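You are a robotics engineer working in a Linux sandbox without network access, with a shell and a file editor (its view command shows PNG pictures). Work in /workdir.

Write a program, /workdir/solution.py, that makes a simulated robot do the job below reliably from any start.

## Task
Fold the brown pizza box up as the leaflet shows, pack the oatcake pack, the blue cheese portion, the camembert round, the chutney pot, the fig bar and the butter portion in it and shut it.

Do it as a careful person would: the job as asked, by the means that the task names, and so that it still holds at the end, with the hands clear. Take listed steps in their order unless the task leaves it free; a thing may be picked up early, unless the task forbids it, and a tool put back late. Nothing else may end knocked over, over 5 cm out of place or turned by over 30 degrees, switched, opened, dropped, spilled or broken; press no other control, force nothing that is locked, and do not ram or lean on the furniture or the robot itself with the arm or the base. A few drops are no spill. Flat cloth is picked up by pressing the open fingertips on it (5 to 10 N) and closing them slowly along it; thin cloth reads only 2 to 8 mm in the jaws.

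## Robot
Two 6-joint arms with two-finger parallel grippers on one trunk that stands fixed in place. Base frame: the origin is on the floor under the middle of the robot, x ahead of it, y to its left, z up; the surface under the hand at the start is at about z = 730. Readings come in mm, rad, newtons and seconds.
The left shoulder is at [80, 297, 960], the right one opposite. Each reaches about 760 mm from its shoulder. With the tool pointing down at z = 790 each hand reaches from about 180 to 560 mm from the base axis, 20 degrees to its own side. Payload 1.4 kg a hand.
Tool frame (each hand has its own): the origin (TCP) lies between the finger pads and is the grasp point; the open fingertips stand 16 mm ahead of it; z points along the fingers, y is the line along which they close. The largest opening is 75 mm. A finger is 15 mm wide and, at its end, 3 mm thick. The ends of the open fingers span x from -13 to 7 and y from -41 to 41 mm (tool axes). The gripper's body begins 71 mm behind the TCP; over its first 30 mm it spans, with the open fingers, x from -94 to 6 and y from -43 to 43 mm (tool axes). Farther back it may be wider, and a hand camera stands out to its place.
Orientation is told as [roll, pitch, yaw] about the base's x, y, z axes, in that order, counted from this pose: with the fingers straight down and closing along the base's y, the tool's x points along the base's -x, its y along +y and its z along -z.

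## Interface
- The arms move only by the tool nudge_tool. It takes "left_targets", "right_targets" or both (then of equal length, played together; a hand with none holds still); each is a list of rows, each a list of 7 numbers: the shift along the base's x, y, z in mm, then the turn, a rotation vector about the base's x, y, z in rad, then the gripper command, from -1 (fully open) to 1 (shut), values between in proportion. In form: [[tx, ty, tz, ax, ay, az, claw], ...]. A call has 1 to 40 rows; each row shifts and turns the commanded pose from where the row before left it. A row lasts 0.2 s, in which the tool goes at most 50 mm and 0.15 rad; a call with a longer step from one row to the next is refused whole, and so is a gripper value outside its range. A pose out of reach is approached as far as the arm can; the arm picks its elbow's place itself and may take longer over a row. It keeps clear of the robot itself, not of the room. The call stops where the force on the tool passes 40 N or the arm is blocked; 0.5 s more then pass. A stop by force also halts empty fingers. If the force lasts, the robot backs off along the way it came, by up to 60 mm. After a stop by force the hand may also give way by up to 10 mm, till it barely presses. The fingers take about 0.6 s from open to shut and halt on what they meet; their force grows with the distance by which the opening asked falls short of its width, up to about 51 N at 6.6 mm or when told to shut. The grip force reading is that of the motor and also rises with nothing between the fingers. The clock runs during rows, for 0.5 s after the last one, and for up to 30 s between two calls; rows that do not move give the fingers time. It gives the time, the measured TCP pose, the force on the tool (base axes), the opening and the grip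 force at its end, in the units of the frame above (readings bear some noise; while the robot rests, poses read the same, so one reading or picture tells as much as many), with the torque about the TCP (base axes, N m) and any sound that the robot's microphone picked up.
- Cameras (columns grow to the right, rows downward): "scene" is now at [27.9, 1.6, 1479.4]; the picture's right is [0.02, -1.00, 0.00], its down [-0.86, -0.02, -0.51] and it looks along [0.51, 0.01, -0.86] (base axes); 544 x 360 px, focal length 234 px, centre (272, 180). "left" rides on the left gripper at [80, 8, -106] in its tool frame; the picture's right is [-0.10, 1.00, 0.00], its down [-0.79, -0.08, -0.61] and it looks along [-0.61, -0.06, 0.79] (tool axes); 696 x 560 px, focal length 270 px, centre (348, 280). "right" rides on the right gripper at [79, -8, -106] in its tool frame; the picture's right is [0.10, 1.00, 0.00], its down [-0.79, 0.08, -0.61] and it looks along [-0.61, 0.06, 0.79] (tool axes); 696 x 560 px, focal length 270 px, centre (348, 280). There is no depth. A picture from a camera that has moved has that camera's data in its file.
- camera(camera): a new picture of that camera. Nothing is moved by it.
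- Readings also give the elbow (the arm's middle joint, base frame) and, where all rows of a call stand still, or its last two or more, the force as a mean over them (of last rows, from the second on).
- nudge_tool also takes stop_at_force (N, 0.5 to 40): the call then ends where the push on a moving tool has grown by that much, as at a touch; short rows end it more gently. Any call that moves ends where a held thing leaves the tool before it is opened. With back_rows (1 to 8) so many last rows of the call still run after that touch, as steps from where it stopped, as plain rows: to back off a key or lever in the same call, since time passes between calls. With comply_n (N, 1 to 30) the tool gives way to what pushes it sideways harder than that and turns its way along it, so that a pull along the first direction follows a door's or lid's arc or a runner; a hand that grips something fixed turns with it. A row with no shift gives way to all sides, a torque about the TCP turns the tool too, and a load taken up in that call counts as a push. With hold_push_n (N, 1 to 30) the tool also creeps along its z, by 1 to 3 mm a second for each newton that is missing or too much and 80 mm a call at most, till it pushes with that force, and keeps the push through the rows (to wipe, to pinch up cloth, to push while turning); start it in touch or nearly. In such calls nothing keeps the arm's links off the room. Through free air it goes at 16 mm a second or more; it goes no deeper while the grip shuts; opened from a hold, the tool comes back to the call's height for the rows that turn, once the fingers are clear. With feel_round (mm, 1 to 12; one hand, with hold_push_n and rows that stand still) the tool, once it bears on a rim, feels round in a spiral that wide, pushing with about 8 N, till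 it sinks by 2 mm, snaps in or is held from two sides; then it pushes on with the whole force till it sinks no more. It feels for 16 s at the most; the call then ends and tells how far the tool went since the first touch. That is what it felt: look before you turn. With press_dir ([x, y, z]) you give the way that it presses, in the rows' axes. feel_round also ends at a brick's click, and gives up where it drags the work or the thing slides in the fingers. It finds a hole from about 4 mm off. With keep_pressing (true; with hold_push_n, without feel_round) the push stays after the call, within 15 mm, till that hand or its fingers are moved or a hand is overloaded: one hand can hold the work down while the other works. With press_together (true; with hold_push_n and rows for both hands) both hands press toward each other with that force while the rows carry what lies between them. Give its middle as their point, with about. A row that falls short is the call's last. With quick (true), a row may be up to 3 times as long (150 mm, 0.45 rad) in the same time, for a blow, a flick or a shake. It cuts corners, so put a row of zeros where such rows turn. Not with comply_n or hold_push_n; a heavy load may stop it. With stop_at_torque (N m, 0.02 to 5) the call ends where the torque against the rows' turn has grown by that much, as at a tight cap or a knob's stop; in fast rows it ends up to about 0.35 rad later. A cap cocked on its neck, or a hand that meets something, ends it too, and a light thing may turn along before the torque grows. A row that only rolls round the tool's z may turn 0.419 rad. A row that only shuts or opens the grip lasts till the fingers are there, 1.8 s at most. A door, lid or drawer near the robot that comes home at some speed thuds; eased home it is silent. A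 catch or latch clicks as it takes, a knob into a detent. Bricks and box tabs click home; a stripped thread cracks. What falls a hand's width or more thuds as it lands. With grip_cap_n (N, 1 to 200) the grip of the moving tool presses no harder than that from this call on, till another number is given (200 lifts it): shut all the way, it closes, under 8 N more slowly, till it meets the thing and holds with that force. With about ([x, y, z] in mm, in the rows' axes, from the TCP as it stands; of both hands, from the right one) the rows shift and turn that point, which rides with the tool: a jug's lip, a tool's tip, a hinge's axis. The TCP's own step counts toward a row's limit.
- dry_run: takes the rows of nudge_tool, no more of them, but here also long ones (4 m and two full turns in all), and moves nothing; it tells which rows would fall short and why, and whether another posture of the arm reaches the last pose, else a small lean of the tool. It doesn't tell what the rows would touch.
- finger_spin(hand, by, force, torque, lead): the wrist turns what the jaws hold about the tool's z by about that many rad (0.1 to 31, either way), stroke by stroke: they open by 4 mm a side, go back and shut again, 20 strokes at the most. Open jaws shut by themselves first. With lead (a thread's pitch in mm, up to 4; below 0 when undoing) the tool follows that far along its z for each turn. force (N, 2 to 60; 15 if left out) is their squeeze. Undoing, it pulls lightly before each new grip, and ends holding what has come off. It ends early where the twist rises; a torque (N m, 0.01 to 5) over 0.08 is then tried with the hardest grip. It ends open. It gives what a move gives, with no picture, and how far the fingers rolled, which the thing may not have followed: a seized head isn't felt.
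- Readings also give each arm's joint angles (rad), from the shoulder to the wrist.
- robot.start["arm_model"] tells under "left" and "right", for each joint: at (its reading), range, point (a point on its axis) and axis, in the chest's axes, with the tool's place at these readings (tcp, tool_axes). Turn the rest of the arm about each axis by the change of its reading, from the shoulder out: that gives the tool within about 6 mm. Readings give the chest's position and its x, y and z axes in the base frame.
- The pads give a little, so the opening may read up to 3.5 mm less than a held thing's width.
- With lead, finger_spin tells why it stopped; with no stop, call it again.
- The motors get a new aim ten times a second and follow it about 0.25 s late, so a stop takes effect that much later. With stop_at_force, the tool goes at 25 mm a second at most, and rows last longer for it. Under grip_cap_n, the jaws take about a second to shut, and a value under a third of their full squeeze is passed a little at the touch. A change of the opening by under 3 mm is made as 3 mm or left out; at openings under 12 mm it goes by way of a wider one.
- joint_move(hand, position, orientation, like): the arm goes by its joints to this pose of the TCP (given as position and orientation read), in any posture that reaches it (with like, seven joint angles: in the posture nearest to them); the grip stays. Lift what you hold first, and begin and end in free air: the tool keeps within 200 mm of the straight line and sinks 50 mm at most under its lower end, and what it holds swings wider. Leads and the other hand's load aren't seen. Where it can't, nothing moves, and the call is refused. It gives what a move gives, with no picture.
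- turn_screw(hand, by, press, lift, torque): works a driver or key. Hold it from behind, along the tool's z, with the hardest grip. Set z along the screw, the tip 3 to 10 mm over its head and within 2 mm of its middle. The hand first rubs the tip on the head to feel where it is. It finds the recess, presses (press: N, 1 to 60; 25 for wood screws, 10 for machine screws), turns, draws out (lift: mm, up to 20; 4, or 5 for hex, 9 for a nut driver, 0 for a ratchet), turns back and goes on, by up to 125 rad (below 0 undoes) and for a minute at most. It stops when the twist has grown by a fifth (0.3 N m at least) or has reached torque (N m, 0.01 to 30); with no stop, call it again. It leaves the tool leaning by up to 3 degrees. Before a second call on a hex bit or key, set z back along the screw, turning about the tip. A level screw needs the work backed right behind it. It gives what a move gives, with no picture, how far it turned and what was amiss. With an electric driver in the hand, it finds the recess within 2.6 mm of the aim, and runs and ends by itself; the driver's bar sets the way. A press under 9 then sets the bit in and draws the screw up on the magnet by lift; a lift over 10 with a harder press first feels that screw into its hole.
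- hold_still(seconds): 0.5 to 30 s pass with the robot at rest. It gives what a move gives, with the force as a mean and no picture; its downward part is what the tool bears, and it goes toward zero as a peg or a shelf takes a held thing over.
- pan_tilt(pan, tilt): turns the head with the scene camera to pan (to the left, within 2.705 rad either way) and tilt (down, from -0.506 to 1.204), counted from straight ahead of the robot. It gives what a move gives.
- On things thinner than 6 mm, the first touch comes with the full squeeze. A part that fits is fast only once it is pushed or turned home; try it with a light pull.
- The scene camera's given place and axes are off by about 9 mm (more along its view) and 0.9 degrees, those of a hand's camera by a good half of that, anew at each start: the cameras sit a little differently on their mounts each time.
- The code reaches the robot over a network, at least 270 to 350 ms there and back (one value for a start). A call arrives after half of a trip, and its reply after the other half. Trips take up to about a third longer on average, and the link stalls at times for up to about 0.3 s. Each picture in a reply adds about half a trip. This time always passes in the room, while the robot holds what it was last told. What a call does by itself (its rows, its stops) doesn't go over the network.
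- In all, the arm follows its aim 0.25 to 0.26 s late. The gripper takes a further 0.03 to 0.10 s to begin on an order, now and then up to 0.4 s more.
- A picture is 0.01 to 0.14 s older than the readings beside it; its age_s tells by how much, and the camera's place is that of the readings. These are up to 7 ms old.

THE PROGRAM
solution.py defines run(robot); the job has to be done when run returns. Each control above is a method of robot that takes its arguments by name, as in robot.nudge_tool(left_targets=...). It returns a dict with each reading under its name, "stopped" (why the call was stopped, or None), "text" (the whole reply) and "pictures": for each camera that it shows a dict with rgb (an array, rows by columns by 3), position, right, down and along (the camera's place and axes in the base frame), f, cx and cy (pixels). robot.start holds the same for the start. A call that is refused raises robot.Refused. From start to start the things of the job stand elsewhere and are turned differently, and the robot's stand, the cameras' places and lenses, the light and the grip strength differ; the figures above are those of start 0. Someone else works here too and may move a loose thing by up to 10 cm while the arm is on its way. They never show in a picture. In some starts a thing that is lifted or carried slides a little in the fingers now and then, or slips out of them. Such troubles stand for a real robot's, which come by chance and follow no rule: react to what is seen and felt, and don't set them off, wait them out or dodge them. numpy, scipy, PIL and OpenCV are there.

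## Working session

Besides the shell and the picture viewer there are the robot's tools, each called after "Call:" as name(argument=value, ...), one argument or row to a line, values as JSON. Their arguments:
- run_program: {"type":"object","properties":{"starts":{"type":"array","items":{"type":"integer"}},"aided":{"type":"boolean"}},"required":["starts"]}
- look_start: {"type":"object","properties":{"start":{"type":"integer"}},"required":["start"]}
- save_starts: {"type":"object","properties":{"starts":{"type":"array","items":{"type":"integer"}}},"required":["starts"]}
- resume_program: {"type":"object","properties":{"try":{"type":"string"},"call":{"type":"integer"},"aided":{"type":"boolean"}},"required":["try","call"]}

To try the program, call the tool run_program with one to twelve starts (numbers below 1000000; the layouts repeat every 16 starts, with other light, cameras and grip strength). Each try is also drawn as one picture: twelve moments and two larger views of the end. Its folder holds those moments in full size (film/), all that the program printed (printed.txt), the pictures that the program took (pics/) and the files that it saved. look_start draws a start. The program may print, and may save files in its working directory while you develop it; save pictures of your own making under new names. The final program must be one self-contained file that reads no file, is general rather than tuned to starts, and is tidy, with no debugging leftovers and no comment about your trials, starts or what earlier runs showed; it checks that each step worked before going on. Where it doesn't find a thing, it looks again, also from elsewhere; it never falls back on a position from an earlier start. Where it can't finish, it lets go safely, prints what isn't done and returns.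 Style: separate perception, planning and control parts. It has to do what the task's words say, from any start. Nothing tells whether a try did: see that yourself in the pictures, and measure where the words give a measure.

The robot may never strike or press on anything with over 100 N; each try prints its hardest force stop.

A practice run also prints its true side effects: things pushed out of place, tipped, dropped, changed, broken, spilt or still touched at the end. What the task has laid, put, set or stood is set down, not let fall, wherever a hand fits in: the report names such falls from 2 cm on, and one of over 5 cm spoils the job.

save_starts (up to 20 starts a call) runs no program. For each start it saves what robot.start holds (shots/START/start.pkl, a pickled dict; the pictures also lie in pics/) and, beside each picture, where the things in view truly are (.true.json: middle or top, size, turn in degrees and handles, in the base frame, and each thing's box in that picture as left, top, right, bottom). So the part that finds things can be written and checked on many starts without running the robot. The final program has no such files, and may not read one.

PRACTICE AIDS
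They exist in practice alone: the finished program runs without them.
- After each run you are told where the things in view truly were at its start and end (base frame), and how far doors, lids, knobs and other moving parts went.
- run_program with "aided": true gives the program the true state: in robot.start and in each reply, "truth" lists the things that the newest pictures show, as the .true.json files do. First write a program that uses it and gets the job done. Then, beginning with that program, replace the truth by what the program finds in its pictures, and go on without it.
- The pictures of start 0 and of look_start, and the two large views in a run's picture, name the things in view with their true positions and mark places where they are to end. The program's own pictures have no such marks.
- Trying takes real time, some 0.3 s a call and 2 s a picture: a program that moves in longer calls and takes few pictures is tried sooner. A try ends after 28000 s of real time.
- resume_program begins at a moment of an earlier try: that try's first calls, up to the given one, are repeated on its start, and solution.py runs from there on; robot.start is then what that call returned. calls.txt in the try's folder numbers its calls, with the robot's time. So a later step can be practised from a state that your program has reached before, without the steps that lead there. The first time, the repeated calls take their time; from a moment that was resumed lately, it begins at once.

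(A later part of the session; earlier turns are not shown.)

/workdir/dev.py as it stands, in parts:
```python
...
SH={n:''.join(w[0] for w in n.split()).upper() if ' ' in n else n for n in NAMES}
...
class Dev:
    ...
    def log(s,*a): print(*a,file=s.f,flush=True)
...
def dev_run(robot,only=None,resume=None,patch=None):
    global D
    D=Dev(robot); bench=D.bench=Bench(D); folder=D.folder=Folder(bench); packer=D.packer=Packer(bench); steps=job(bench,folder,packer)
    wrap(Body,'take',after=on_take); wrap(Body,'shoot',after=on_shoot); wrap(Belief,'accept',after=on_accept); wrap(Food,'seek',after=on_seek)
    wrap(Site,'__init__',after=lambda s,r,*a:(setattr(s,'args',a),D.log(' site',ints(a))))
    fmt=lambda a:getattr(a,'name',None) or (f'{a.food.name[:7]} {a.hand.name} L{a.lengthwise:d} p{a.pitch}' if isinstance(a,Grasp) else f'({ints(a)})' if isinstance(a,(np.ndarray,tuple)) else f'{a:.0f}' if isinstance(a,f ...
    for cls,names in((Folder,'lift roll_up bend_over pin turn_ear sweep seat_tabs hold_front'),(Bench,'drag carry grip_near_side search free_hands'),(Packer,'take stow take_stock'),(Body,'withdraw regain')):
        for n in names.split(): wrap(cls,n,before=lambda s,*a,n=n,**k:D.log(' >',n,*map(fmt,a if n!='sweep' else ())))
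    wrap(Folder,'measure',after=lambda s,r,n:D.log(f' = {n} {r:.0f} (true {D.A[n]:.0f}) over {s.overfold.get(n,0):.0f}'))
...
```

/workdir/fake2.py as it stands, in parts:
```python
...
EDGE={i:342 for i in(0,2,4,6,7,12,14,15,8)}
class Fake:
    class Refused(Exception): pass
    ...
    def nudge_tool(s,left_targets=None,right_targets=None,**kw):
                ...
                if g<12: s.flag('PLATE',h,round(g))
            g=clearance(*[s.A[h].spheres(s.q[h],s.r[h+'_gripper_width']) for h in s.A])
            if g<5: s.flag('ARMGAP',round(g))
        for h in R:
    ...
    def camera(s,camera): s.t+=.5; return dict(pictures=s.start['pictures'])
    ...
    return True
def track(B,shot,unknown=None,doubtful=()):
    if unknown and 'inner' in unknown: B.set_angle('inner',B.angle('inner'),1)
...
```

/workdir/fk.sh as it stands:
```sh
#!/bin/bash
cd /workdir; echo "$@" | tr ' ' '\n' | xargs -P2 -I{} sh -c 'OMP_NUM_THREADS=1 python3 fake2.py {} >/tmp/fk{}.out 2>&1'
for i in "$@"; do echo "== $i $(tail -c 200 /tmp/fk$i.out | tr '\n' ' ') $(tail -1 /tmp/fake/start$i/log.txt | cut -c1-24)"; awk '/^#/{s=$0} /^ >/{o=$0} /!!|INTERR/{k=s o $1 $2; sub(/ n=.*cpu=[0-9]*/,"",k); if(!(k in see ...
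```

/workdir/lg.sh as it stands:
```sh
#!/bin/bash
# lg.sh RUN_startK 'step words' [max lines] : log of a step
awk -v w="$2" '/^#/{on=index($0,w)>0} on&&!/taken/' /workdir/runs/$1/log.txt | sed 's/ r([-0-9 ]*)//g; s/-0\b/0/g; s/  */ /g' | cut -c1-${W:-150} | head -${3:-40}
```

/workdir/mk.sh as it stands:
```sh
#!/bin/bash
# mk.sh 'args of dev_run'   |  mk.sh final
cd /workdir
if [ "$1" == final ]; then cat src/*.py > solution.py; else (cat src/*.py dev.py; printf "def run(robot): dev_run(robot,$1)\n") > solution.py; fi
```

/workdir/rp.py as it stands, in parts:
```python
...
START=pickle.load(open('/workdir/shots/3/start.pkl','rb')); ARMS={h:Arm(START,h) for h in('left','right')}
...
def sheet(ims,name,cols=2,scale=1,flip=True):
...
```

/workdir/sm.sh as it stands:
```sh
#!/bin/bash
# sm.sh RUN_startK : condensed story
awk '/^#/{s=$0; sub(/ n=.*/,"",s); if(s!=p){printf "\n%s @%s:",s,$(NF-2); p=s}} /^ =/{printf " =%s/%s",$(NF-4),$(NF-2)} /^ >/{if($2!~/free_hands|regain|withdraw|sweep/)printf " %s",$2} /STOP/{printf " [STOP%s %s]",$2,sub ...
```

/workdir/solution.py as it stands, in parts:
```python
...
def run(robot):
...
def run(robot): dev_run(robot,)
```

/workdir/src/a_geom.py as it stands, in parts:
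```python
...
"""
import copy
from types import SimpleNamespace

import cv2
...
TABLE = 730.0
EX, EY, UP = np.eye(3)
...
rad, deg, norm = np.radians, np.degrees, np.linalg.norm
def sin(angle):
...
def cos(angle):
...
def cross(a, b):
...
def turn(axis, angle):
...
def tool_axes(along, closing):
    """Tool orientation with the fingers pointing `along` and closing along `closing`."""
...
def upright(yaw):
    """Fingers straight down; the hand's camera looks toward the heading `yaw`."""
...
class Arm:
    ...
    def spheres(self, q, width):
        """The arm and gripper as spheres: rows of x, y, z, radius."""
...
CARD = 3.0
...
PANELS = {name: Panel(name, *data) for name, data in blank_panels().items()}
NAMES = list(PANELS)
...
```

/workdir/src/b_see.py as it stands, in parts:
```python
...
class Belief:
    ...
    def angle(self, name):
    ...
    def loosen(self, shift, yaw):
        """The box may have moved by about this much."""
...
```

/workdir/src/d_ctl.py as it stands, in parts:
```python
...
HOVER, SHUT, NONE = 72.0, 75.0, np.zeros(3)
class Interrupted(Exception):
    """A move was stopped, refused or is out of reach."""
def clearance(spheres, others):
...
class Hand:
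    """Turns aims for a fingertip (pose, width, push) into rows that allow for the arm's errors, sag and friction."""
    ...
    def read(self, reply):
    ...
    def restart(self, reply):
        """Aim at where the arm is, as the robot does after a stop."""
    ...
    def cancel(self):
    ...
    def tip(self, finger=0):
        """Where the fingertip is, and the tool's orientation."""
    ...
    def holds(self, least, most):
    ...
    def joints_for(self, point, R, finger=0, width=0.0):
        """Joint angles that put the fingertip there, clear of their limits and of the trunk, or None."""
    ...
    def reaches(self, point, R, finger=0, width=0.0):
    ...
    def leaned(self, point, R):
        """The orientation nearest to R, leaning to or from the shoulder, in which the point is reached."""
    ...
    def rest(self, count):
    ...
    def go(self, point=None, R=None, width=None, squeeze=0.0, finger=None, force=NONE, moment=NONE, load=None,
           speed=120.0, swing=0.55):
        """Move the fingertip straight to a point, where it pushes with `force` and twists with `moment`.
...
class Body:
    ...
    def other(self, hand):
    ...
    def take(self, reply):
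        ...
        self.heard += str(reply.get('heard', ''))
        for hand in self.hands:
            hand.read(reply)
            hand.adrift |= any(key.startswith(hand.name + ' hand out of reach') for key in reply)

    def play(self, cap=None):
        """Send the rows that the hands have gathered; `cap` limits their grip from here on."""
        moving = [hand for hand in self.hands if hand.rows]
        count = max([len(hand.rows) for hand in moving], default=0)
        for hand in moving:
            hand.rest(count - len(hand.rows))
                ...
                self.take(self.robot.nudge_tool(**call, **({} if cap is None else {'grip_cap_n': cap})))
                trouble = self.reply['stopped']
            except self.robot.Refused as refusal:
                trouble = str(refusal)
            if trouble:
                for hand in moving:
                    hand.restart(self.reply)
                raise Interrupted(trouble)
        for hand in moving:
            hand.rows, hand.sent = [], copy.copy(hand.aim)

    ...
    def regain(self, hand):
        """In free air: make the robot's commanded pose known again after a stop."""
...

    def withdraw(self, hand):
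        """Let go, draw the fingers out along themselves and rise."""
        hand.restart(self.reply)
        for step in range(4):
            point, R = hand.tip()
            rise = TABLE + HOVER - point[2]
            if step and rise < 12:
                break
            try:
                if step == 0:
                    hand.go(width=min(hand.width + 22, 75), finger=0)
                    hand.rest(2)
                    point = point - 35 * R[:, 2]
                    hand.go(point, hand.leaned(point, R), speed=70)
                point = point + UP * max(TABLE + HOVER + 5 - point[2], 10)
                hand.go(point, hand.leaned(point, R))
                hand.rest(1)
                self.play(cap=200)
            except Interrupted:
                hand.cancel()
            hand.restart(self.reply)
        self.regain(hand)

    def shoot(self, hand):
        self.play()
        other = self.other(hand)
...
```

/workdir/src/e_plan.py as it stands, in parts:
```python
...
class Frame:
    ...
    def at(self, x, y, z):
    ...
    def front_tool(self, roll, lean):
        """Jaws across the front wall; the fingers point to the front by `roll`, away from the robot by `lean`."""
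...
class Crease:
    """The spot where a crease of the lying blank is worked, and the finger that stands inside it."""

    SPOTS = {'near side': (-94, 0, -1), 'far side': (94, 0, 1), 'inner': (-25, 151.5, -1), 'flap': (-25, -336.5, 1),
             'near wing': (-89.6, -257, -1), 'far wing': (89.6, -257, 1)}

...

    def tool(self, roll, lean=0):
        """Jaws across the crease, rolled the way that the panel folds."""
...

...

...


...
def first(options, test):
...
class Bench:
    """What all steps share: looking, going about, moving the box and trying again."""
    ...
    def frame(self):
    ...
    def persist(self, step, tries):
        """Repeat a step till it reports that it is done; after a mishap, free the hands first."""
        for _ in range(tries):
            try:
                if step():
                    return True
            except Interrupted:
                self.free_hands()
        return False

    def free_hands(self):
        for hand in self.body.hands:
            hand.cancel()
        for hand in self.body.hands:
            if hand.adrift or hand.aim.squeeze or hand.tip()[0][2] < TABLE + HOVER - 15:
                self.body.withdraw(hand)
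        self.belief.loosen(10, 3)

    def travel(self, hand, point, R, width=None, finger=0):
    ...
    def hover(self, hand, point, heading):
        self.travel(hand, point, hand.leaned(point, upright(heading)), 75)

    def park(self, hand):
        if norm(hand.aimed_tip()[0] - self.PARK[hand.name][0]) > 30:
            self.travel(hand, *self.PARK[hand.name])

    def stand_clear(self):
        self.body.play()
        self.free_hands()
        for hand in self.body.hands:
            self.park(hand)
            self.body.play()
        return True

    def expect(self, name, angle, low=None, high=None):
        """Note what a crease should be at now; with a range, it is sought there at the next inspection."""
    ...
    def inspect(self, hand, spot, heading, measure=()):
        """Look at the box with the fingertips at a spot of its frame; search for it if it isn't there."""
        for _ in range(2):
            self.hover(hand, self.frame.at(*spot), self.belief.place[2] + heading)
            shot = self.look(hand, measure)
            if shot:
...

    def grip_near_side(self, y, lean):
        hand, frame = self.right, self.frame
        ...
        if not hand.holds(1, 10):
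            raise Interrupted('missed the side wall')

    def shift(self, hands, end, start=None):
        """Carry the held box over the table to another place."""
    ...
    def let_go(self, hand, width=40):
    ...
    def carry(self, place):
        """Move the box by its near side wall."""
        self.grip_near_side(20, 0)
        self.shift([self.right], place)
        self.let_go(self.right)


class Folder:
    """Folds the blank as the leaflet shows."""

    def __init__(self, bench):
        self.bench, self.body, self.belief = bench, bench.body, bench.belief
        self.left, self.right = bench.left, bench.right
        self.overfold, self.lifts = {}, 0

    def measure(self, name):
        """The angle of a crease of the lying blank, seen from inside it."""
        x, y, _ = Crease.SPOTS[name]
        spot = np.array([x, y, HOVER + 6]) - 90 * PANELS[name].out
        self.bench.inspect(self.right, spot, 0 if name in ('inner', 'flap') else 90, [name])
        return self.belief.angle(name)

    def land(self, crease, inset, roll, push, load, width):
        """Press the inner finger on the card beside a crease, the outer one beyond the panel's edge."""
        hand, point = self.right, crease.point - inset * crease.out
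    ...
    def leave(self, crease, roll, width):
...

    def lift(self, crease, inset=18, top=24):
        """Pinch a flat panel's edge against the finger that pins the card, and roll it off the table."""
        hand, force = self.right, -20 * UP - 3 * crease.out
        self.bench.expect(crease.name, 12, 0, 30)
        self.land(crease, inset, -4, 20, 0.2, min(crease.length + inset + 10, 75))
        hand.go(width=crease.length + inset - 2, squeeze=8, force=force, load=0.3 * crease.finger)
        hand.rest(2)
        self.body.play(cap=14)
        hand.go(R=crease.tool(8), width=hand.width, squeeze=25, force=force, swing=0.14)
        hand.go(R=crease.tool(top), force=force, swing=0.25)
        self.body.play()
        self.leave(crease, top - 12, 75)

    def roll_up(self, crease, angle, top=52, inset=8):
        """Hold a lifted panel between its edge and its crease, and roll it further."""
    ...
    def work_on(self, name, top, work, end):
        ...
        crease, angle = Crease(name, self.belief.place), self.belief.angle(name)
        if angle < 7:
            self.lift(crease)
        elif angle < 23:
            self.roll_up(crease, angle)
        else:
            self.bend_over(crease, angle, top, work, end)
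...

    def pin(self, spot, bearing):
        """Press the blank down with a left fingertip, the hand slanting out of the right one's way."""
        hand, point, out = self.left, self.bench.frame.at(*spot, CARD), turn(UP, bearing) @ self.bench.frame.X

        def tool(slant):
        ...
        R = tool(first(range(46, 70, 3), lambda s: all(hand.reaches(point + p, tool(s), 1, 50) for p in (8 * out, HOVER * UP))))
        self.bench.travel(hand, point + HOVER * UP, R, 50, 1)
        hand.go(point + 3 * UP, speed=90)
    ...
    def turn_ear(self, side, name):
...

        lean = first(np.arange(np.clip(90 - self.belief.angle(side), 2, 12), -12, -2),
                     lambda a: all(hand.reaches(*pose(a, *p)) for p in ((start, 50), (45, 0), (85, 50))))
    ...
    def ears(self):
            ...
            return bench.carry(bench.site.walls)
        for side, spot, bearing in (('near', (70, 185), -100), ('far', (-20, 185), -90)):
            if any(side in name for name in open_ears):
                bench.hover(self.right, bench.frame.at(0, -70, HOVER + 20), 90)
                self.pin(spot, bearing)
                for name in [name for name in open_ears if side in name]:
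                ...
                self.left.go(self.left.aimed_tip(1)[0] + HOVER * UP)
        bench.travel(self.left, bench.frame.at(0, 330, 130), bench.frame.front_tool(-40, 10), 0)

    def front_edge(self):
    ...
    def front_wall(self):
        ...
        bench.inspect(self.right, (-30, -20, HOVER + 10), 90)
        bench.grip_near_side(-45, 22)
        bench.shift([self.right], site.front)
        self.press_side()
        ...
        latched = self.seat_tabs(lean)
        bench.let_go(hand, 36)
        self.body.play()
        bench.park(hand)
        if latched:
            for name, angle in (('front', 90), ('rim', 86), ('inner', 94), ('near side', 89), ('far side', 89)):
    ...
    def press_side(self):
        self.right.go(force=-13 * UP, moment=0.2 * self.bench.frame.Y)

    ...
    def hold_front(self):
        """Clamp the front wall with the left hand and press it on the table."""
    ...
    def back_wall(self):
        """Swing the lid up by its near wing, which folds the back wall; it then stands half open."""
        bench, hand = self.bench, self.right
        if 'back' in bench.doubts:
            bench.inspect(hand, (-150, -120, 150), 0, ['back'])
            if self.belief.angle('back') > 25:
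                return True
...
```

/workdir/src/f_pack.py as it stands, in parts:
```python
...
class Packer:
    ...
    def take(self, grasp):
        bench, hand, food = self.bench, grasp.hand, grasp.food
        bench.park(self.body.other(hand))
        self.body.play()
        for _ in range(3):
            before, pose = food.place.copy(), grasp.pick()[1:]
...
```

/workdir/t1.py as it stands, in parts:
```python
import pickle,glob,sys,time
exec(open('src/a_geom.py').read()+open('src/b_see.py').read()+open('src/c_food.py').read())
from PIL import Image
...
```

View /workdir/runs/052_start1/film.png

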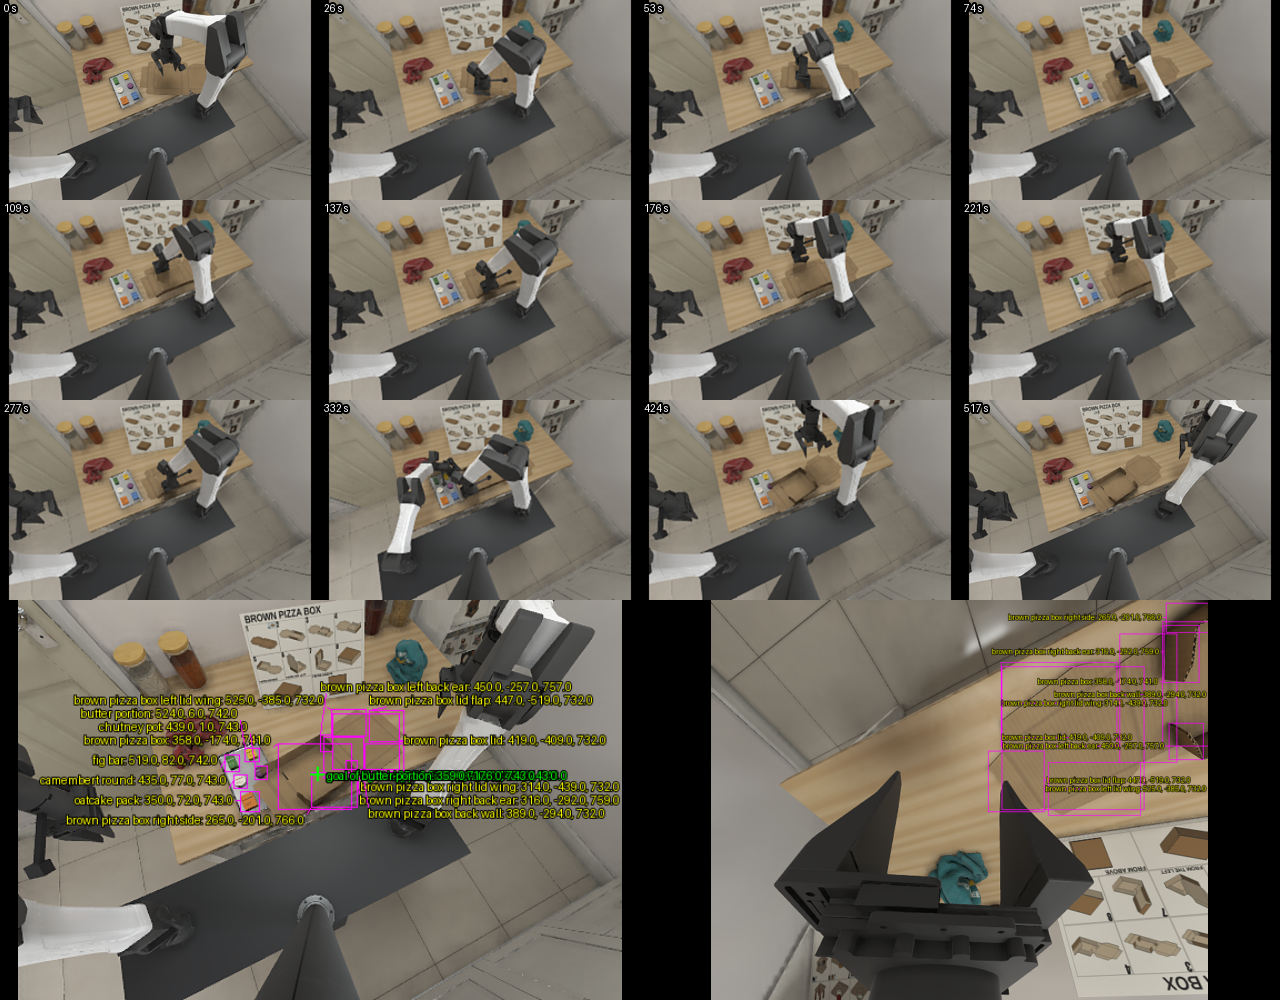

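```bash
cd /workdir && python3 - <<'E'
from rp import *
class R_: start=START
b=Bench(R_); F=Folder(b)
for place in([400,-282,1],[412,-221,0],[400,-246,0]):
  b.belief.place[:]=place; fr=b.frame
  def pose(lean,angle,sx,sy,rise=0):
    axis=UP*cos(lean)+sx*fr.X*sin(lean); ear=turn(axis,sx*sy*angle)@(sy*fr.Y)
    return fr.at(94*sx,95.5*sy,1.5)+22*axis+42*ear+rise*UP,tool_axes(-axis,cross(sx*ear,axis))
  for sx,spot,bearing in((1,(-20,185),-90),(1,(-70,190),-90),(1,(-75,190),-75),(-1,(70,185),-100),(-1,(70,190),-110),(-1,(40,190),-100)):
    point,out=fr.at(*spot,3),turn(UP,bearing)@fr.X; tool=lambda s:tool_axes(out*sin(s)-UP*cos(s),-out)
    try: s=first(range(46,70,3),lambda s:all(b.left.reaches(point+p,tool(s),1,50) for p in(8*out,HOVER*UP)))
    except Interrupted: print(spot,bearing,'no'); continue
    L=b.left.arm.spheres(b.left.joints_for(point,tool(s),1,50),50); res=[]
    for a,rise in((0,50),(0,0),(30,0),(60,0),(90,0),(120,0),(150,0),(85,50)):
        q=b.right.joints_for(*pose(3,a,sx,1,rise))
        if q is None: res.append('-'); continue
        S=b.right.arm.spheres(q,45 if a==0 else 3); D=norm(S[:,None,:3]-L[:,:3],axis=2)-S[:,None,3]-L[:,3]; i,j=np.unravel_index(D.argmin(),D.shape); res.append(f'{D.min():.0f}({i},{j})')
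    print(place,sx,spot,bearing,s,*res)
E
```

```text
[400, -282, 1] 1 (-20, 185) -90 46 13(19,15) 7(19,15) -3(19,22) 23(19,23) 34(30,27) 46(30,27) 34(29,27) 57(30,22)
[400, -282, 1] 1 (-70, 190) -90 46 56(19,15) 52(19,15) 8(19,22) 28(19,22) 68(30,27) 72(30,27) 70(29,22) 82(30,22)
[400, -282, 1] 1 (-75, 190) -75 46 91(25,27) 76(19,22) 23(19,22) 39(19,27) 83(19,26) 89(30,27) 89(29,27) 103(30,22)
[400, -282, 1] -1 (70, 185) -100 46 62(27,19) 44(22,19) 49(29,19) 50(29,19) 57(29,26) 95(29,26) 130(30,25) 78(29,23)
(70, 190) -110 no
[400, -282, 1] -1 (40, 190) -100 46 54(27,19) 34(22,19) 35(29,19) 40(29,28) 40(29,26) 86(29,26) 115(30,25) 65(29,23)
[412, -221, 0] 1 (-20, 185) -90 46 14(19,15) 5(19,15) -3(19,22) 23(19,23) 34(30,27) 46(30,27) 34(29,27) 57(30,22)
[412, -221, 0] 1 (-70, 190) -90 46 53(19,15) 48(19,15) 8(19,22) 28(19,22) 68(30,27) 72(30,27) 70(29,22) 82(30,22)
[412, -221, 0] 1 (-75, 190) -75 46 90(19,15) 76(19,22) 23(19,22) 39(19,27) 83(19,26) 89(30,27) 89(29,27) 103(30,22)
[412, -221, 0] -1 (70, 185) -100 46 62(27,19) 44(22,19) 49(29,19) 50(29,19) 57(29,26) 95(29,26) 130(30,25) 78(29,23)
(70, 190) -110 no
[412, -221, 0] -1 (40, 190) -100 46 54(27,19) 34(22,19) 35(29,19) 40(29,28) 40(29,26) 86(29,26) 115(30,25) 65(29,23)
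[400, -246, 0] 1 (-20, 185) -90 46 14(19,15) 5(19,15) -3(19,22) 23(19,23) 34(30,27) 46(30,27) 34(29,27) 57(30,22)
[400, -246, 0] 1 (-70, 190) -90 46 54(19,15) 50(19,15) 8(19,22) 28(19,22) 68(30,27) 72(30,27) 70(29,22) 82(30,22)
[400, -246, 0] 1 (-75, 190) -75 46 91(25,27) 76(19,22) 23(19,22) 39(19,27) 83(19,26) 89(30,27) 89(29,27) 103(30,22)
[400, -246, 0] -1 (70, 185) -100 46 62(27,19) 44(22,19) 49(29,19) 50(29,19) 57(29,26) 95(29,26) 130(30,25) 78(29,23)
(70, 190) -110 no
[400, -246, 0] -1 (40, 190) -100 46 54(27,19) 34(22,19) 35(29,19) 40(29,28) 40(29,26) 86(29,26) 115(30,25) 65(29,23)
```

```bash
cd /workdir && python3 - <<'E'
import cv2
a=cv2.imread('runs/052_start1/film/09_332s.png'); b=cv2.imread('runs/052_start11/film/'+sorted(__import__('os').listdir('runs/052_start11/film'))[8]); print(a.shape)
h,w=a.shape[:2]
f=lambda a:cv2.resize(a[int(h*.05):int(h*.7),int(w*.15):int(w*.8)],None,fx=2,fy=2,interpolation=cv2.INTER_CUBIC)
cv2.imwrite('/tmp/a.png',cv2.hconcat([f(a),f(b)]))
E
```

```text
(400, 640, 3)
```

View /tmp/a.png

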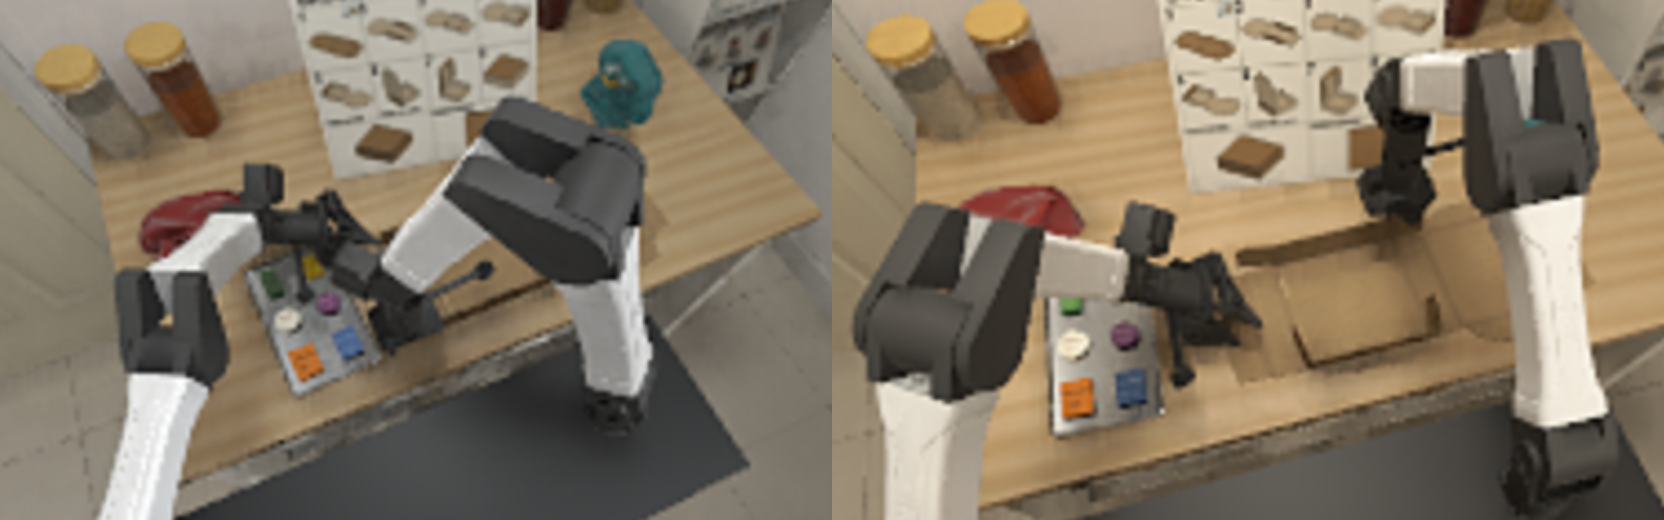

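```bash
cd /workdir
python3 - <<'E'
p='src/d_ctl.py'; s=open(p).read()
s=s.replace("""        for hand in self.hands:
            hand.read(reply)
            hand.adrift |= any(key.startswith(hand.name + ' hand out of reach') for key in reply)
""","""        for hand in self.hands:
            hand.read(reply)

    def fell_short(self, hand):
        \"\"\"How far the last call fell short of the hand's rows, in mm.\"\"\"
        notes = ' '.join(str(note) for key, note in self.reply.items() if key.startswith(hand.name + ' hand out of reach'))
        hand.adrift |= bool(notes)
        return max([max(float(mm), 150 * float(angle)) for mm, angle in re.findall(r'([\\d.]+) mm and ([\\d.]+) rad', notes)], default=0)
""")
s=s.replace("""                trouble = self.reply['stopped']
            except self.robot.Refused as refusal:
                trouble = str(refusal)
            if trouble:
                for hand in moving:
                    hand.restart(self.reply)
                raise Interrupted(trouble)
""","""            except self.robot.Refused as refusal:
                raise Interrupted(str(refusal))
            lost = self.hands if self.reply['stopped'] else [hand for hand in moving if self.fell_short(hand) > 9]
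            if lost:
                for hand in {*lost, *moving}:
                    hand.restart(self.reply)
                raise Interrupted(self.reply['stopped'] or 'fell short')
""")
a=s.index("    def withdraw(self, hand):"); b=s.index("    def shoot(self, hand):")
s=s[:a]+'''    def withdraw(self, hand):
        """Let go, draw the fingers out along themselves and rise."""
        for step in range(4):
            point, R = hand.tip()
            if step and point[2] > TABLE + HOVER - 12:
                break
            try:
                if step == 0:
                    hand.go(point, R, hand.width, finger=0)
                    hand.go(width=min(hand.width + 25, 75))
                    hand.rest(2)
                    point = point - 30 * R[:, 2]
                    hand.go(point, hand.leaned(point, R), speed=70)
                hand.go(width=75)
                hand.rest(1)
                point = point + UP * max(TABLE + HOVER + 5 - point[2], 10)
                hand.go(point, hand.leaned(point, R))
                hand.rest(1)
                self.play(cap=200)
            except Interrupted:
                hand.cancel()
        if hand.adrift:
            self.regain(hand)

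'''+s[b:]
open(p,'w').write(s)
p='src/a_geom.py'; s=open(p).read()
s=s.replace("import copy\n","import copy\nimport re\n"); open(p,'w').write(s)

p='src/e_plan.py'; s=open(p).read()
s=s.replace("""            if hand.adrift or hand.aim.squeeze or hand.tip()[0][2] < TABLE + HOVER - 15:
                self.body.withdraw(hand)
        self.belief.loosen(10, 3)
""","""            if hand.aim.squeeze or hand.tip()[0][2] < TABLE + 150:
                self.body.withdraw(hand)
        self.belief.loosen(10, 3)
        self.park(self.left)
""")
s=s.replace("""        for _ in range(tries):
            try:
                if step():
                    return True
            except Interrupted:
                self.free_hands()
        return False
""","""        mishap = False
        for _ in range(tries):
            try:
                if mishap:
                    self.free_hands()
                mishap = False
                if step():
                    return True
            except Interrupted:
                mishap = True
        return False
""")
s=s.replace("""        self.body.play()
        self.free_hands()
        for hand in self.body.hands:
            self.park(hand)
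            self.body.play()
        return True
""","""        self.free_hands()
        self.park(self.right)
        self.body.play()
        return True
""")
s=s.replace("""            self.travel(hand, *self.PARK[hand.name])
""","""            self.travel(hand, *self.PARK[hand.name])
            self.body.play()
""")
s=s.replace("""        self.park(self.right)
        self.body.play()
        return True""","""        self.park(self.right)
        return True""")
s=s.replace("""            raise Interrupted('missed the side wall')
""","""            raise Interrupted('missed the side wall')
        self.expect('near side', 89)
""")
s=s.replace("""        self.let_go(self.right)

""","""        self.let_go(self.right)
        self.expect('near side', 84)

""",1)
a=s.index("    def measure(self, name):"); b=s.index("    def land(self")
s=s[:a]+'''    def measure(self, name):
        """The angle of a crease of the lying blank, seen from outside it as far as there is room."""
        x, y, _ = Crease.SPOTS[name]
        outside = 20 if 'far' in name else 70 if 'near' in name else 100
        spot = np.array([x, y, HOVER + 6]) + outside * PANELS[name].out
        self.bench.inspect(self.right, spot, 0 if name in ('inner', 'flap') else 90, [name])
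        return self.belief.angle(name)

'''+s[b:]
s=s.replace("""            self.hover(hand, self.frame.at(*spot), self.belief.place[2] + heading)
""","""            point = self.frame.at(*spot)
            self.hover(hand, np.maximum(point, (250, -999, 0)), self.belief.place[2] + heading)
""")
s=s.replace("self.travel(hand, point, hand.leaned(point, upright(heading)), 75)","self.travel(hand, point, hand.leaned(point, upright(heading)), 60)")
a=s.index("    def lift(self, crease"); b=s.index("    def roll_up(self")
s=s[:a]+'''    def lift(self, crease, inset=18, top=24):
        """Pinch a flat panel's edge against the finger that pins the card, and roll it off the table."""
        hand, (cap, pull, load) = self.right, self.PINCHES[self.passes[crease.name] // 2 % len(self.PINCHES)]
        self.bench.expect(crease.name, 12, 0, 40)
        self.land(crease, inset, -4, 21, load - 0.1, min(crease.length + inset + 10, 75))
        hand.go(width=crease.length + inset - 2, squeeze=8, force=-21 * UP - pull * crease.out, load=load * crease.finger)
        hand.rest(2)
        self.body.play(cap=cap)
        hand.go(R=crease.tool(8), width=hand.width, squeeze=25, force=-21 * UP - pull * crease.out, swing=0.14)
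        hand.go(R=crease.tool(top), force=-19 * UP - 2 * crease.out, swing=0.25)
        self.body.play()
        self.leave(crease, top - 12, 75)

'''+s[b:]
s=s.replace('''    """Folds the blank as the leaflet shows."""
''','''    """Folds the blank as the leaflet shows."""

    PINCHES = [(17, 6, 0.3), (21, 6, 0.1), (14, 4, 0.3)]    # squeeze, inward pull and share of the push, try by try
''')
s=s.replace("self.overfold, self.lifts = {}, 0","self.overfold, self.passes = {}, dict.fromkeys(NAMES, -1)")
s=s.replace("""        if angle < 7:
            self.lift(crease)
        elif angle < 23:
            self.roll_up(crease, angle)
""","""        self.passes[name] += 1
        if angle < 17 and self.passes[name] % 2 == 0:
            self.lift(crease)
        elif angle < 23:
            self.roll_up(crease, max(angle, 8))
""")
s=s.replace("""        if angle < 7:
            self.lift(crease, 14, 36)
""","""        self.passes['inner'] += 1
        if angle < 7:
            self.lift(crease, 14, 36)
""")
s=s.replace("""    def pin(self, spot, bearing):""","""    def pin(self, spot, bearings):""")
a=s.index("        hand, point, out = self.left, self.bench.frame.at(*spot, CARD)"); b=s.index("        self.bench.travel(hand, point + HOVER * UP, R, 50, 1)")
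s=s[:a]+'''        hand, point = self.left, self.bench.frame.at(*spot, CARD)
        ways = [turn(UP, bearing) @ self.bench.frame.X for bearing in bearings]
        R = first((tool_axes(out * sin(slant) - UP * cos(slant), -out) for out in ways for slant in range(46, 70, 3)),
                  lambda R: all(hand.reaches(point + p, R, 1, 50) for p in (10 * R[:, 2], HOVER * UP)))
'''+s[b:]
s=s.replace("(('near', (70, 185), -100), ('far', (-20, 185), -90))","(('near', (70, 185), (-100, -90)), ('far', (-72, 188), (-68, -76, -84)))")
s=s.replace("for side, spot, bearing in","for side, spot, bearings in").replace("self.pin(spot, bearing)","self.pin(spot, bearings)")
s=s.replace("""        bench.travel(self.left, bench.frame.at(0, 330, 130), bench.frame.front_tool(-40, 10), 0)
""","""        bench.park(self.left)
""")
s=s.replace("""        bench.let_go(hand, 36)
        self.body.play()
        bench.park(hand)
""","""        bench.let_go(hand, 36 if latched else 75)
        bench.park(hand)
""")
s=s.replace("""        bench, hand = self.bench, self.right
        self.hold_front()
        frame, x""","""        bench, hand = self.bench, self.right
        bench.park(hand)
        self.hold_front()
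        frame, x""")
open(p,'w').write(s)
p='src/f_pack.py'; s=open(p).read()
s=s.replace("""        bench.park(self.body.other(hand))
        self.body.play()
""","""        bench.park(self.body.other(hand))
""")
open(p,'w').write(s)
p='fake2.py'; s=open(p).read()
s=s.replace("""            g=clearance(*[s.A[h].spheres(s.q[h],s.r[h+'_gripper_width']) for h in s.A])
            if g<5""","""            for h in R: CUR[h]=AIM.get(id(R[h][k]),CUR[h])
            g=clearance(*[H[h].arm.spheres(CUR[h],s.r[h+'_gripper_width']) for h in s.A]) if all(v is not None for v in CUR.values()) else 99
            if g<12""")
s=s.replace("class Fake:","""AIM={}; KEEP=[]; CUR=dict(left=None,right=None); _add=Hand.add_row
def add_row(h,q,lead=1.0): _add(h,q,lead); AIM[id(h.rows[-1])]=q; KEEP.append(h.rows[-1])
Hand.add_row=add_row
class Fake:""")
s=s.replace("def track(B,shot,unknown=None,doubtful=()):","def track(B,shot,unknown=None,doubtful=()):")
open(p,'w').write(s)
E
./mk.sh "" && time N=6 ./fk.sh 1 3 6 11
```

```text
== 1 The box is folded, packed and shut.  # END n=286 t=779 base=0
== 3 The box is folded, packed and shut.  # END n=284 t=765 base=0
== 6 The box is folded, packed and shut.  # END n=290 t=785 base=0
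== 11 The box is folded, packed and shut.  # END n=284 t=764 base=0
real	0m25.675s
user	0m49.930s
sys	0m0.342s
```

```bash
cd /workdir && cat > x1.py <<'E'
def fine(D):
    def ang(): D.log('     ',' '.join(f'{SH[n]}={D.A[n]:.1f}' for n in('front','rim','inner','near side','far side','near front ear','far front ear')))
    def sweep(self,lean,*marks):
        hand,frame=self.left,self.bench.frame
        lean=first(range(lean,50,2),lambda a:all(hand.reaches(frame.at(-5,y,z),frame.front_tool(roll,a-2),-1,45) for y,z,roll,*_ in marks))
        for m in marks:
            m=np.array(list(m)+[0]*(6-len(m)),float); n=3 if m[0]<100 else 1
            for s in np.arange(1,n+1)/n:
                y,z,roll,width,along,up=m if n==1 else self.last+(m-self.last)*s
                hand.go(frame.at(-5,y,z),frame.front_tool(roll,lean),width,finger=-1,force=along*frame.Y+up*UP,speed=60); hand.rest(1); self.body.play(); ang()
            self.last=m
            if m[0]<100: self.body.shoot(self.right)
        return lean
    Folder.sweep=sweep
    def seat(self,lean): raise SystemError
    Folder.seat_tabs=seat
E
cat > mk.sh <<'E'
#!/bin/bash
# mk.sh 'args of dev_run' [extra files]  |  mk.sh final
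cd /workdir
if [ "$1" == final ]; then cat src/*.py > solution.py; else (cat src/*.py dev.py $2; printf "def run(robot): dev_run(robot,$1)\n") > solution.py; fi
E
./mk.sh "resume=('052_start11',110),patch=fine" x1.py
```

```text
(no output)
```

Call:
resume_program(
  try="052_start11",
  call=110,
  aided=true,
)

```text
start 11: the program ran to its end; ended at 371 s after 31 calls; force stops 0; side effects: graze inner is still touched; graze right side is still touched; picture: runs/053_start11/film.png
truly, at the start (base frame, mm): brown pizza box middle [405.0, -173.0, 731.0], turned 145.0 degrees; oatcake pack middle [357.0, 205.0, 743.0], turned -93.0 degrees; brown pizza box inside top [404.0, -175.0, 733.0], turned 145.0 degrees; blue cheese portion middle [353.0, 129.0, 742.0], turned -93.0 degrees; camembert round middle [442.0, 201.0, 743.0], turned -93.0 degrees; chutney pot middle [438.0, 125.0, 743.0], turned -93.0 degrees; fig bar middle [527.0, 196.0, 742.0], turned -93.0 degrees; butter portion middle [523.0, 120.0, 742.0], turned -93.0 degrees; brown pizza box right side middle [308.0, -106.0, 731.0], turned to 0.0 degrees (shut 90.0, open 0.0); brown pizza box right front ear middle [379.0, -3.0, 731.0], turned to 0.0 degrees (shut 90.0, open 0.0); steel tray middle [440.0, 163.0, 736.0], turned -93.0 degrees; brown pizza box front wall middle [476.0, -72.0, 731.0], turned to -0.0 degrees (shut 90.0, open 0.0); brown pizza box right back ear middle [238.0, -207.0, 731.0], turned to 0.0 degrees (shut 90.0, open 0.0); brown pizza box wall top middle [492.0, -49.0, 731.0], turned to -0.0 degrees (shut 90.0, open 0.0); brown pizza box inner wall middle [507.0, -26.0, 731.0], turned to -0.0 degrees (shut 90.0, open 0.0); brown pizza box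 back wall middle [335.0, -275.0, 731.0], turned to -0.0 degrees (shut 90.0, open 0.0)
truly, at the end (base frame, mm): brown pizza box middle [404.0, -132.0, 731.0], turned 180.0 degrees; oatcake pack middle [357.0, 205.0, 743.0], turned -93.0 degrees; brown pizza box inside top [404.0, -134.0, 733.0], turned 180.0 degrees; blue cheese portion middle [353.0, 129.0, 742.0], turned -93.0 degrees; camembert round middle [442.0, 201.0, 743.0], turned -93.0 degrees; chutney pot middle [438.0, 125.0, 743.0], turned -93.0 degrees; fig bar middle [527.0, 196.0, 742.0], turned -93.0 degrees; butter portion middle [523.0, 120.0, 742.0], turned -93.0 degrees; brown pizza box wall top middle [404.0, -34.0, 784.0], turned to 25.1 degrees (shut 90.0, open 0.0); brown pizza box inner wall middle [404.0, -51.0, 769.0], turned to 113.3 degrees (shut 90.0, open 0.0); brown pizza box front wall middle [404.0, -32.0, 756.0], turned to 89.3 degrees (shut 90.0, open 0.0); brown pizza box right side middle [310.0, -131.0, 756.0], turned to 91.6 degrees (shut 90.0, open 0.0); brown pizza box right back ear middle [337.0, -232.0, 755.0], turned to 80.7 degrees (shut 90.0, open 0.0); brown pizza box right front ear middle [340.0, -35.0, 755.0], turned to 89.6 degrees (shut 90.0, open 0.0); brown pizza box left front ear middle [471.0, -36.0, 759.0], turned to 89.5 degrees (shut 90.0, open 0.0); brown pizza box back wall middle [403.0, -256.0, 731.0], turned to 0.1 degrees (shut 90.0, open 0.0)
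truly, parts that move: brown pizza box right side turns from 90 (shut) to 0 (open) degrees: 0 at the start, 0 to 138.4 on the way, 91.6 at the end; brown pizza box right front ear turns from 90 (shut) to 0 (open) degrees: 0 at the start, -5.7 to 91.2 on the way, 89.6 at the end; brown pizza box front wall turns from 90 (shut) to 0 (open) degrees: -0 at the start, -1.1 to 90.5 on the way, 89.3 at the end; brown pizza box right back ear turns from 90 (shut) to 0 (open) degrees: 0 at the start, -5.9 to 90.9 on the way, 80.7 at the end; brown pizza box wall top turns from 90 (shut) to 0 (open) degrees: -0 at the start, -0.4 to 25.1 on the way, 25.1 at the end; brown pizza box inner wall turns from 90 (shut) to 0 (open) degrees: -0 at the start, -0 to 113.3 on the way, 113.3 at the end; brown pizza box back wall turns from 90 (shut) to 0 (open) degrees: -0 at the start, -0.7 to 0.5 on the way, 0.1 at the end; brown pizza box left back ear turns from 90 (shut) to 0 (open) degrees: 0 at the start, -27.8 to 90.4 on the way, 78.4 at the end
~~~~~~~~^^^^^^^^^^^^^
  File "solution.py", line 1058, in persist
    if step():
       ~~~~^^
  File "solution.py", line 1950, in g
    try: return step()
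                ~~~~^^
  File "solution.py", line 1489, in front_wall
    latched = self.seat_tabs(lean)
  File "solution.py", line 1979, in seat
    def seat(self,lean): raise SystemError
                         ^^^^^^^^^^^^^^^^^
SystemError
```

```bash
cd /workdir; sed 's/ r([-0-9 ]*)//g; s/-0\b/0/g; s/  */ /g; s/|.*//' runs/053_start11/log.txt | grep -E "^ [0-9]+ [0-9]+s L|front=" | tail -32 | paste - - | cut -c1-170; python3 - <<'E'
from rp import *
fs=sorted(glob.glob('runs/053_start11/pics/*right.png'))[-4:]; print(fs)
ims=[cv2.imread(f)[::-1,::-1,::-1][120:360,250:696] for f in fs]
sheet(ims,'/tmp/a.png',2,1.6,False)
E
```

```text
 120 345s L(-8 173 39) e(-3 -1 -11) f(-1 -1 2) w0 g39 	 front=13.2 rim=16.6 inner=31.7 NS=90.5 FS=85.9 NFE=81.3 FFE=64.7
 121 347s L(-9 144 68) e(-4 5 -12) f(-1 -1 2) w0 g40 	 front=41.2 rim=18.5 inner=34.4 NS=90.9 FS=85.9 NFE=87.5 FFE=73.9
 123 351s L(-9 142 69) e(-4 3 -11) f(-1 0 2) w0 g40 R(-94 -52 22) e(-3 -4 -1) f(-1 1 -17) w2 g51 	 125 353s L(-9 100 82) e(-4 -3 -4) f(0 -1 -2) w0 g40 
 front=78.9 rim=14.5 inner=28.4 NS=91.6 FS=85.9 NFE=89.3 FFE=86.7	 126 355s L(-7 89 82) e(-2 -6 0) f(0 1 -1) w18 g0 
 front=87.7 rim=13.8 inner=27.9 NS=91.6 FS=85.9 NFE=89.5 FFE=89.0	 127 356s L(-8 80 80) e(-3 -6 1) f(0 0 -5) w37 g0 
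 front=90.5 rim=15.6 inner=31.4 NS=91.6 FS=85.9 NFE=90.0 FFE=92.2	 128 358s L(-8 73 76) e(-3 -4 0) f(1 -1 -6) w56 g0 
 front=90.5 rim=20.4 inner=39.1 NS=91.6 FS=85.9 NFE=90.0 FFE=93.0	 130 360s L(-8 70 70) e(-3 -3 0) f(0 0 -6) w56 g0 
 front=90.5 rim=24.6 inner=45.9 NS=91.6 FS=85.9 NFE=90.0 FFE=93.7	 131 361s L(-8 67 64) e(-3 -1 0) f(0 0 -6) w56 g1 
 front=90.5 rim=25.1 inner=56.8 NS=91.6 FS=85.9 NFE=90.1 FFE=93.7	 132 362s L(-8 66 57) e(-3 2 -1) f(0 -1 -8) w56 g0 
 front=90.5 rim=24.6 inner=69.3 NS=91.6 FS=85.9 NFE=90.1 FFE=93.3	 134 364s L(-8 66 53) e(-3 1 2) f(0 -1 -9) w56 g0 
 front=90.5 rim=23.9 inner=77.2 NS=91.6 FS=85.9 NFE=90.1 FFE=92.8	 135 365s L(-9 67 49) e(-4 1 5) f(1 0 -10) w56 g0 
 front=90.5 rim=23.4 inner=85.2 NS=91.6 FS=85.9 NFE=90.1 FFE=92.4	 136 366s L(-8 68 45) e(-3 1 8) f(1 0 -11) w53 g0 
 front=90.5 rim=23.3 inner=93.3 NS=91.6 FS=85.9 NFE=90.1 FFE=92.0	 138 368s L(-8 71 41) e(-3 1 7) f(1 1 -10) w47 g0 
 front=90.1 rim=23.8 inner=102.1 NS=91.6 FS=85.9 NFE=89.7 FFE=91.0	 139 369s L(-7 75 38) e(-2 1 8) f(1 1 -10) w41 g1 
 front=89.1 rim=24.5 inner=107.6 NS=91.6 FS=85.9 NFE=89.6 FFE=89.5	 140 371s L(-7 77 36) e(-2 -1 10) f(1 2 -10) w34 g1 
 front=89.2 rim=24.9 inner=111.6 NS=91.6 FS=85.9 NFE=89.6 FFE=89.5	# END n=141 t=371 base=0 front=89 rim=25 inner=112 back=0 lid=0 flap=0 NS=92 NFE=90 NBE=81 NW=0 FS=86 F
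['runs/053_start11/pics/164_right.png', 'runs/053_start11/pics/168_right.png', 'runs/053_start11/pics/172_right.png', 'runs/053_start11/pics/176_right.png']
```

View /tmp/a.png

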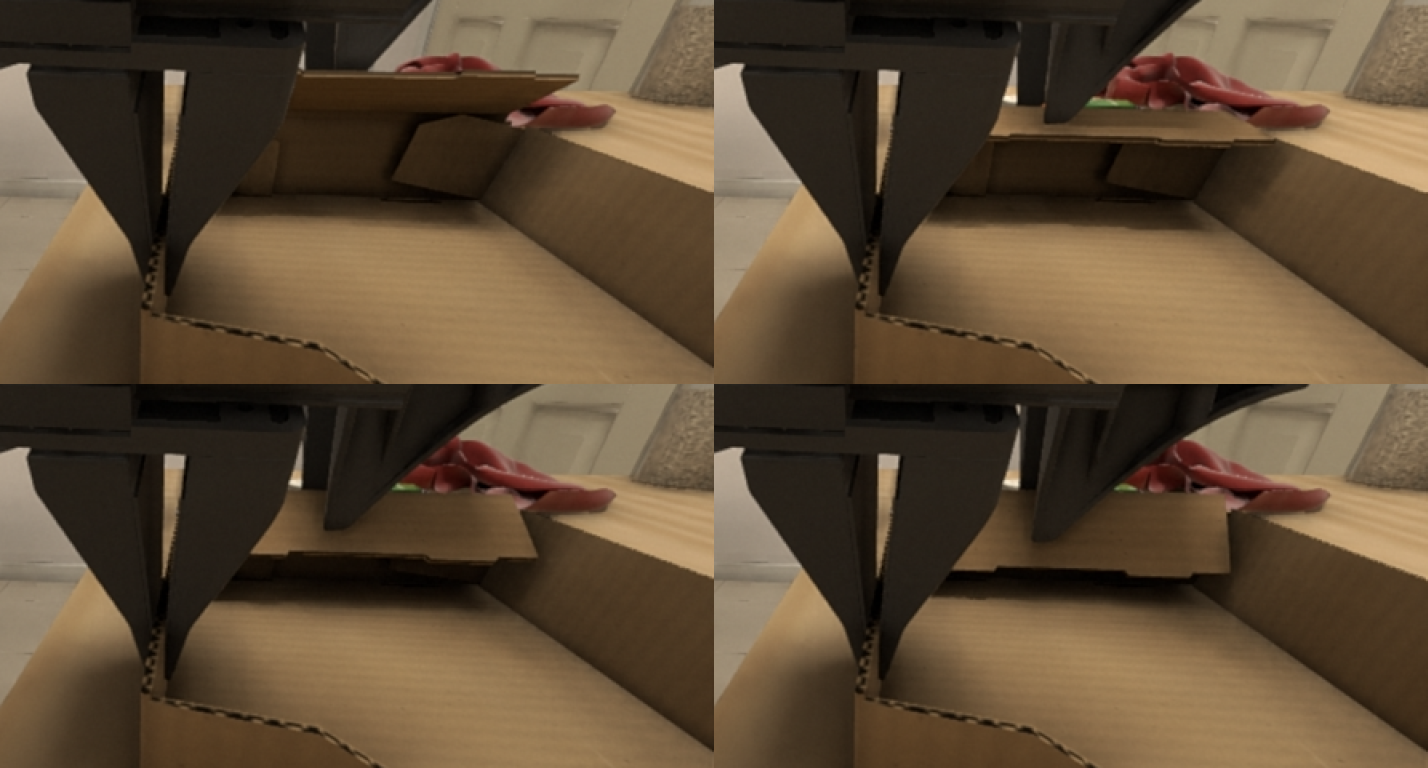

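```bash
cd /workdir && python3 - <<'E'
p='src/e_plan.py'; s=open(p).read()
a=s.index("    def grip_near_side(self"); b=s.index("    def shift(self")
s=s[:a]+'''    def grip_side(self, name, y, roll, lean=0):
        """Take a standing side wall by its faces."""
        hand, crease = self.right, Crease(name, self.belief.place)
        point = crease.point + y * self.frame.Y + 20 * UP
        self.travel(hand, point + 52 * UP + 3 * crease.out, crease.tool(roll, lean), 50)
        hand.go(point + 3 * crease.out, speed=80)
        hand.go(point, width=3, squeeze=SHUT)
        hand.rest(4)
        self.body.play(cap=200)
        if not hand.holds(1, 10):
            raise Interrupted('missed the side wall')
        self.expect(name, 89)

'''+s[b:]
s=s.replace("self.grip_near_side(20, 0)","self.grip_side('near side', 20, 1)")
s=s.replace("""        bench.grip_near_side(-45, 22)
""","""        bench.grip_side('far side', -10, 6)
        bench.let_go(self.right, 30)
        self.belief.loosen(3, 1)
        bench.inspect(self.right, (-30, -20, HOVER + 10), 90)
        bench.grip_side('near side', -45, 0, 22)
""")
s=s.replace("moment=0.2 * self.bench.frame.Y","moment=0.15 * self.bench.frame.Y")
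s=s.replace("np.arange(np.clip(90 - self.belief.angle(side), 2, 12), -12, -2)","np.arange(4 if sx < 0 else 0, -12, -2)")
s=s.replace("'inner': (-25, 151.5, -1)","'inner': (-27, 151.5, -1)")
open(p,'w').write(s)
E
sed -i 's/grip_near_side/grip_side/' dev.py
python3 - <<'E'
s=open('/workdir/x1.py').read()
s=s.replace("    def seat(self,lean): raise SystemError\n    Folder.seat_tabs=seat\n","").replace("            if m[0]<100: self.body.shoot(self.right)\n","").replace("n=3 if","n=2 if")
open('/workdir/x1.py','w').write(s)
E
./mk.sh "resume=('052_start11',110),patch=fine" x1.py
```

```text
(no output)
```

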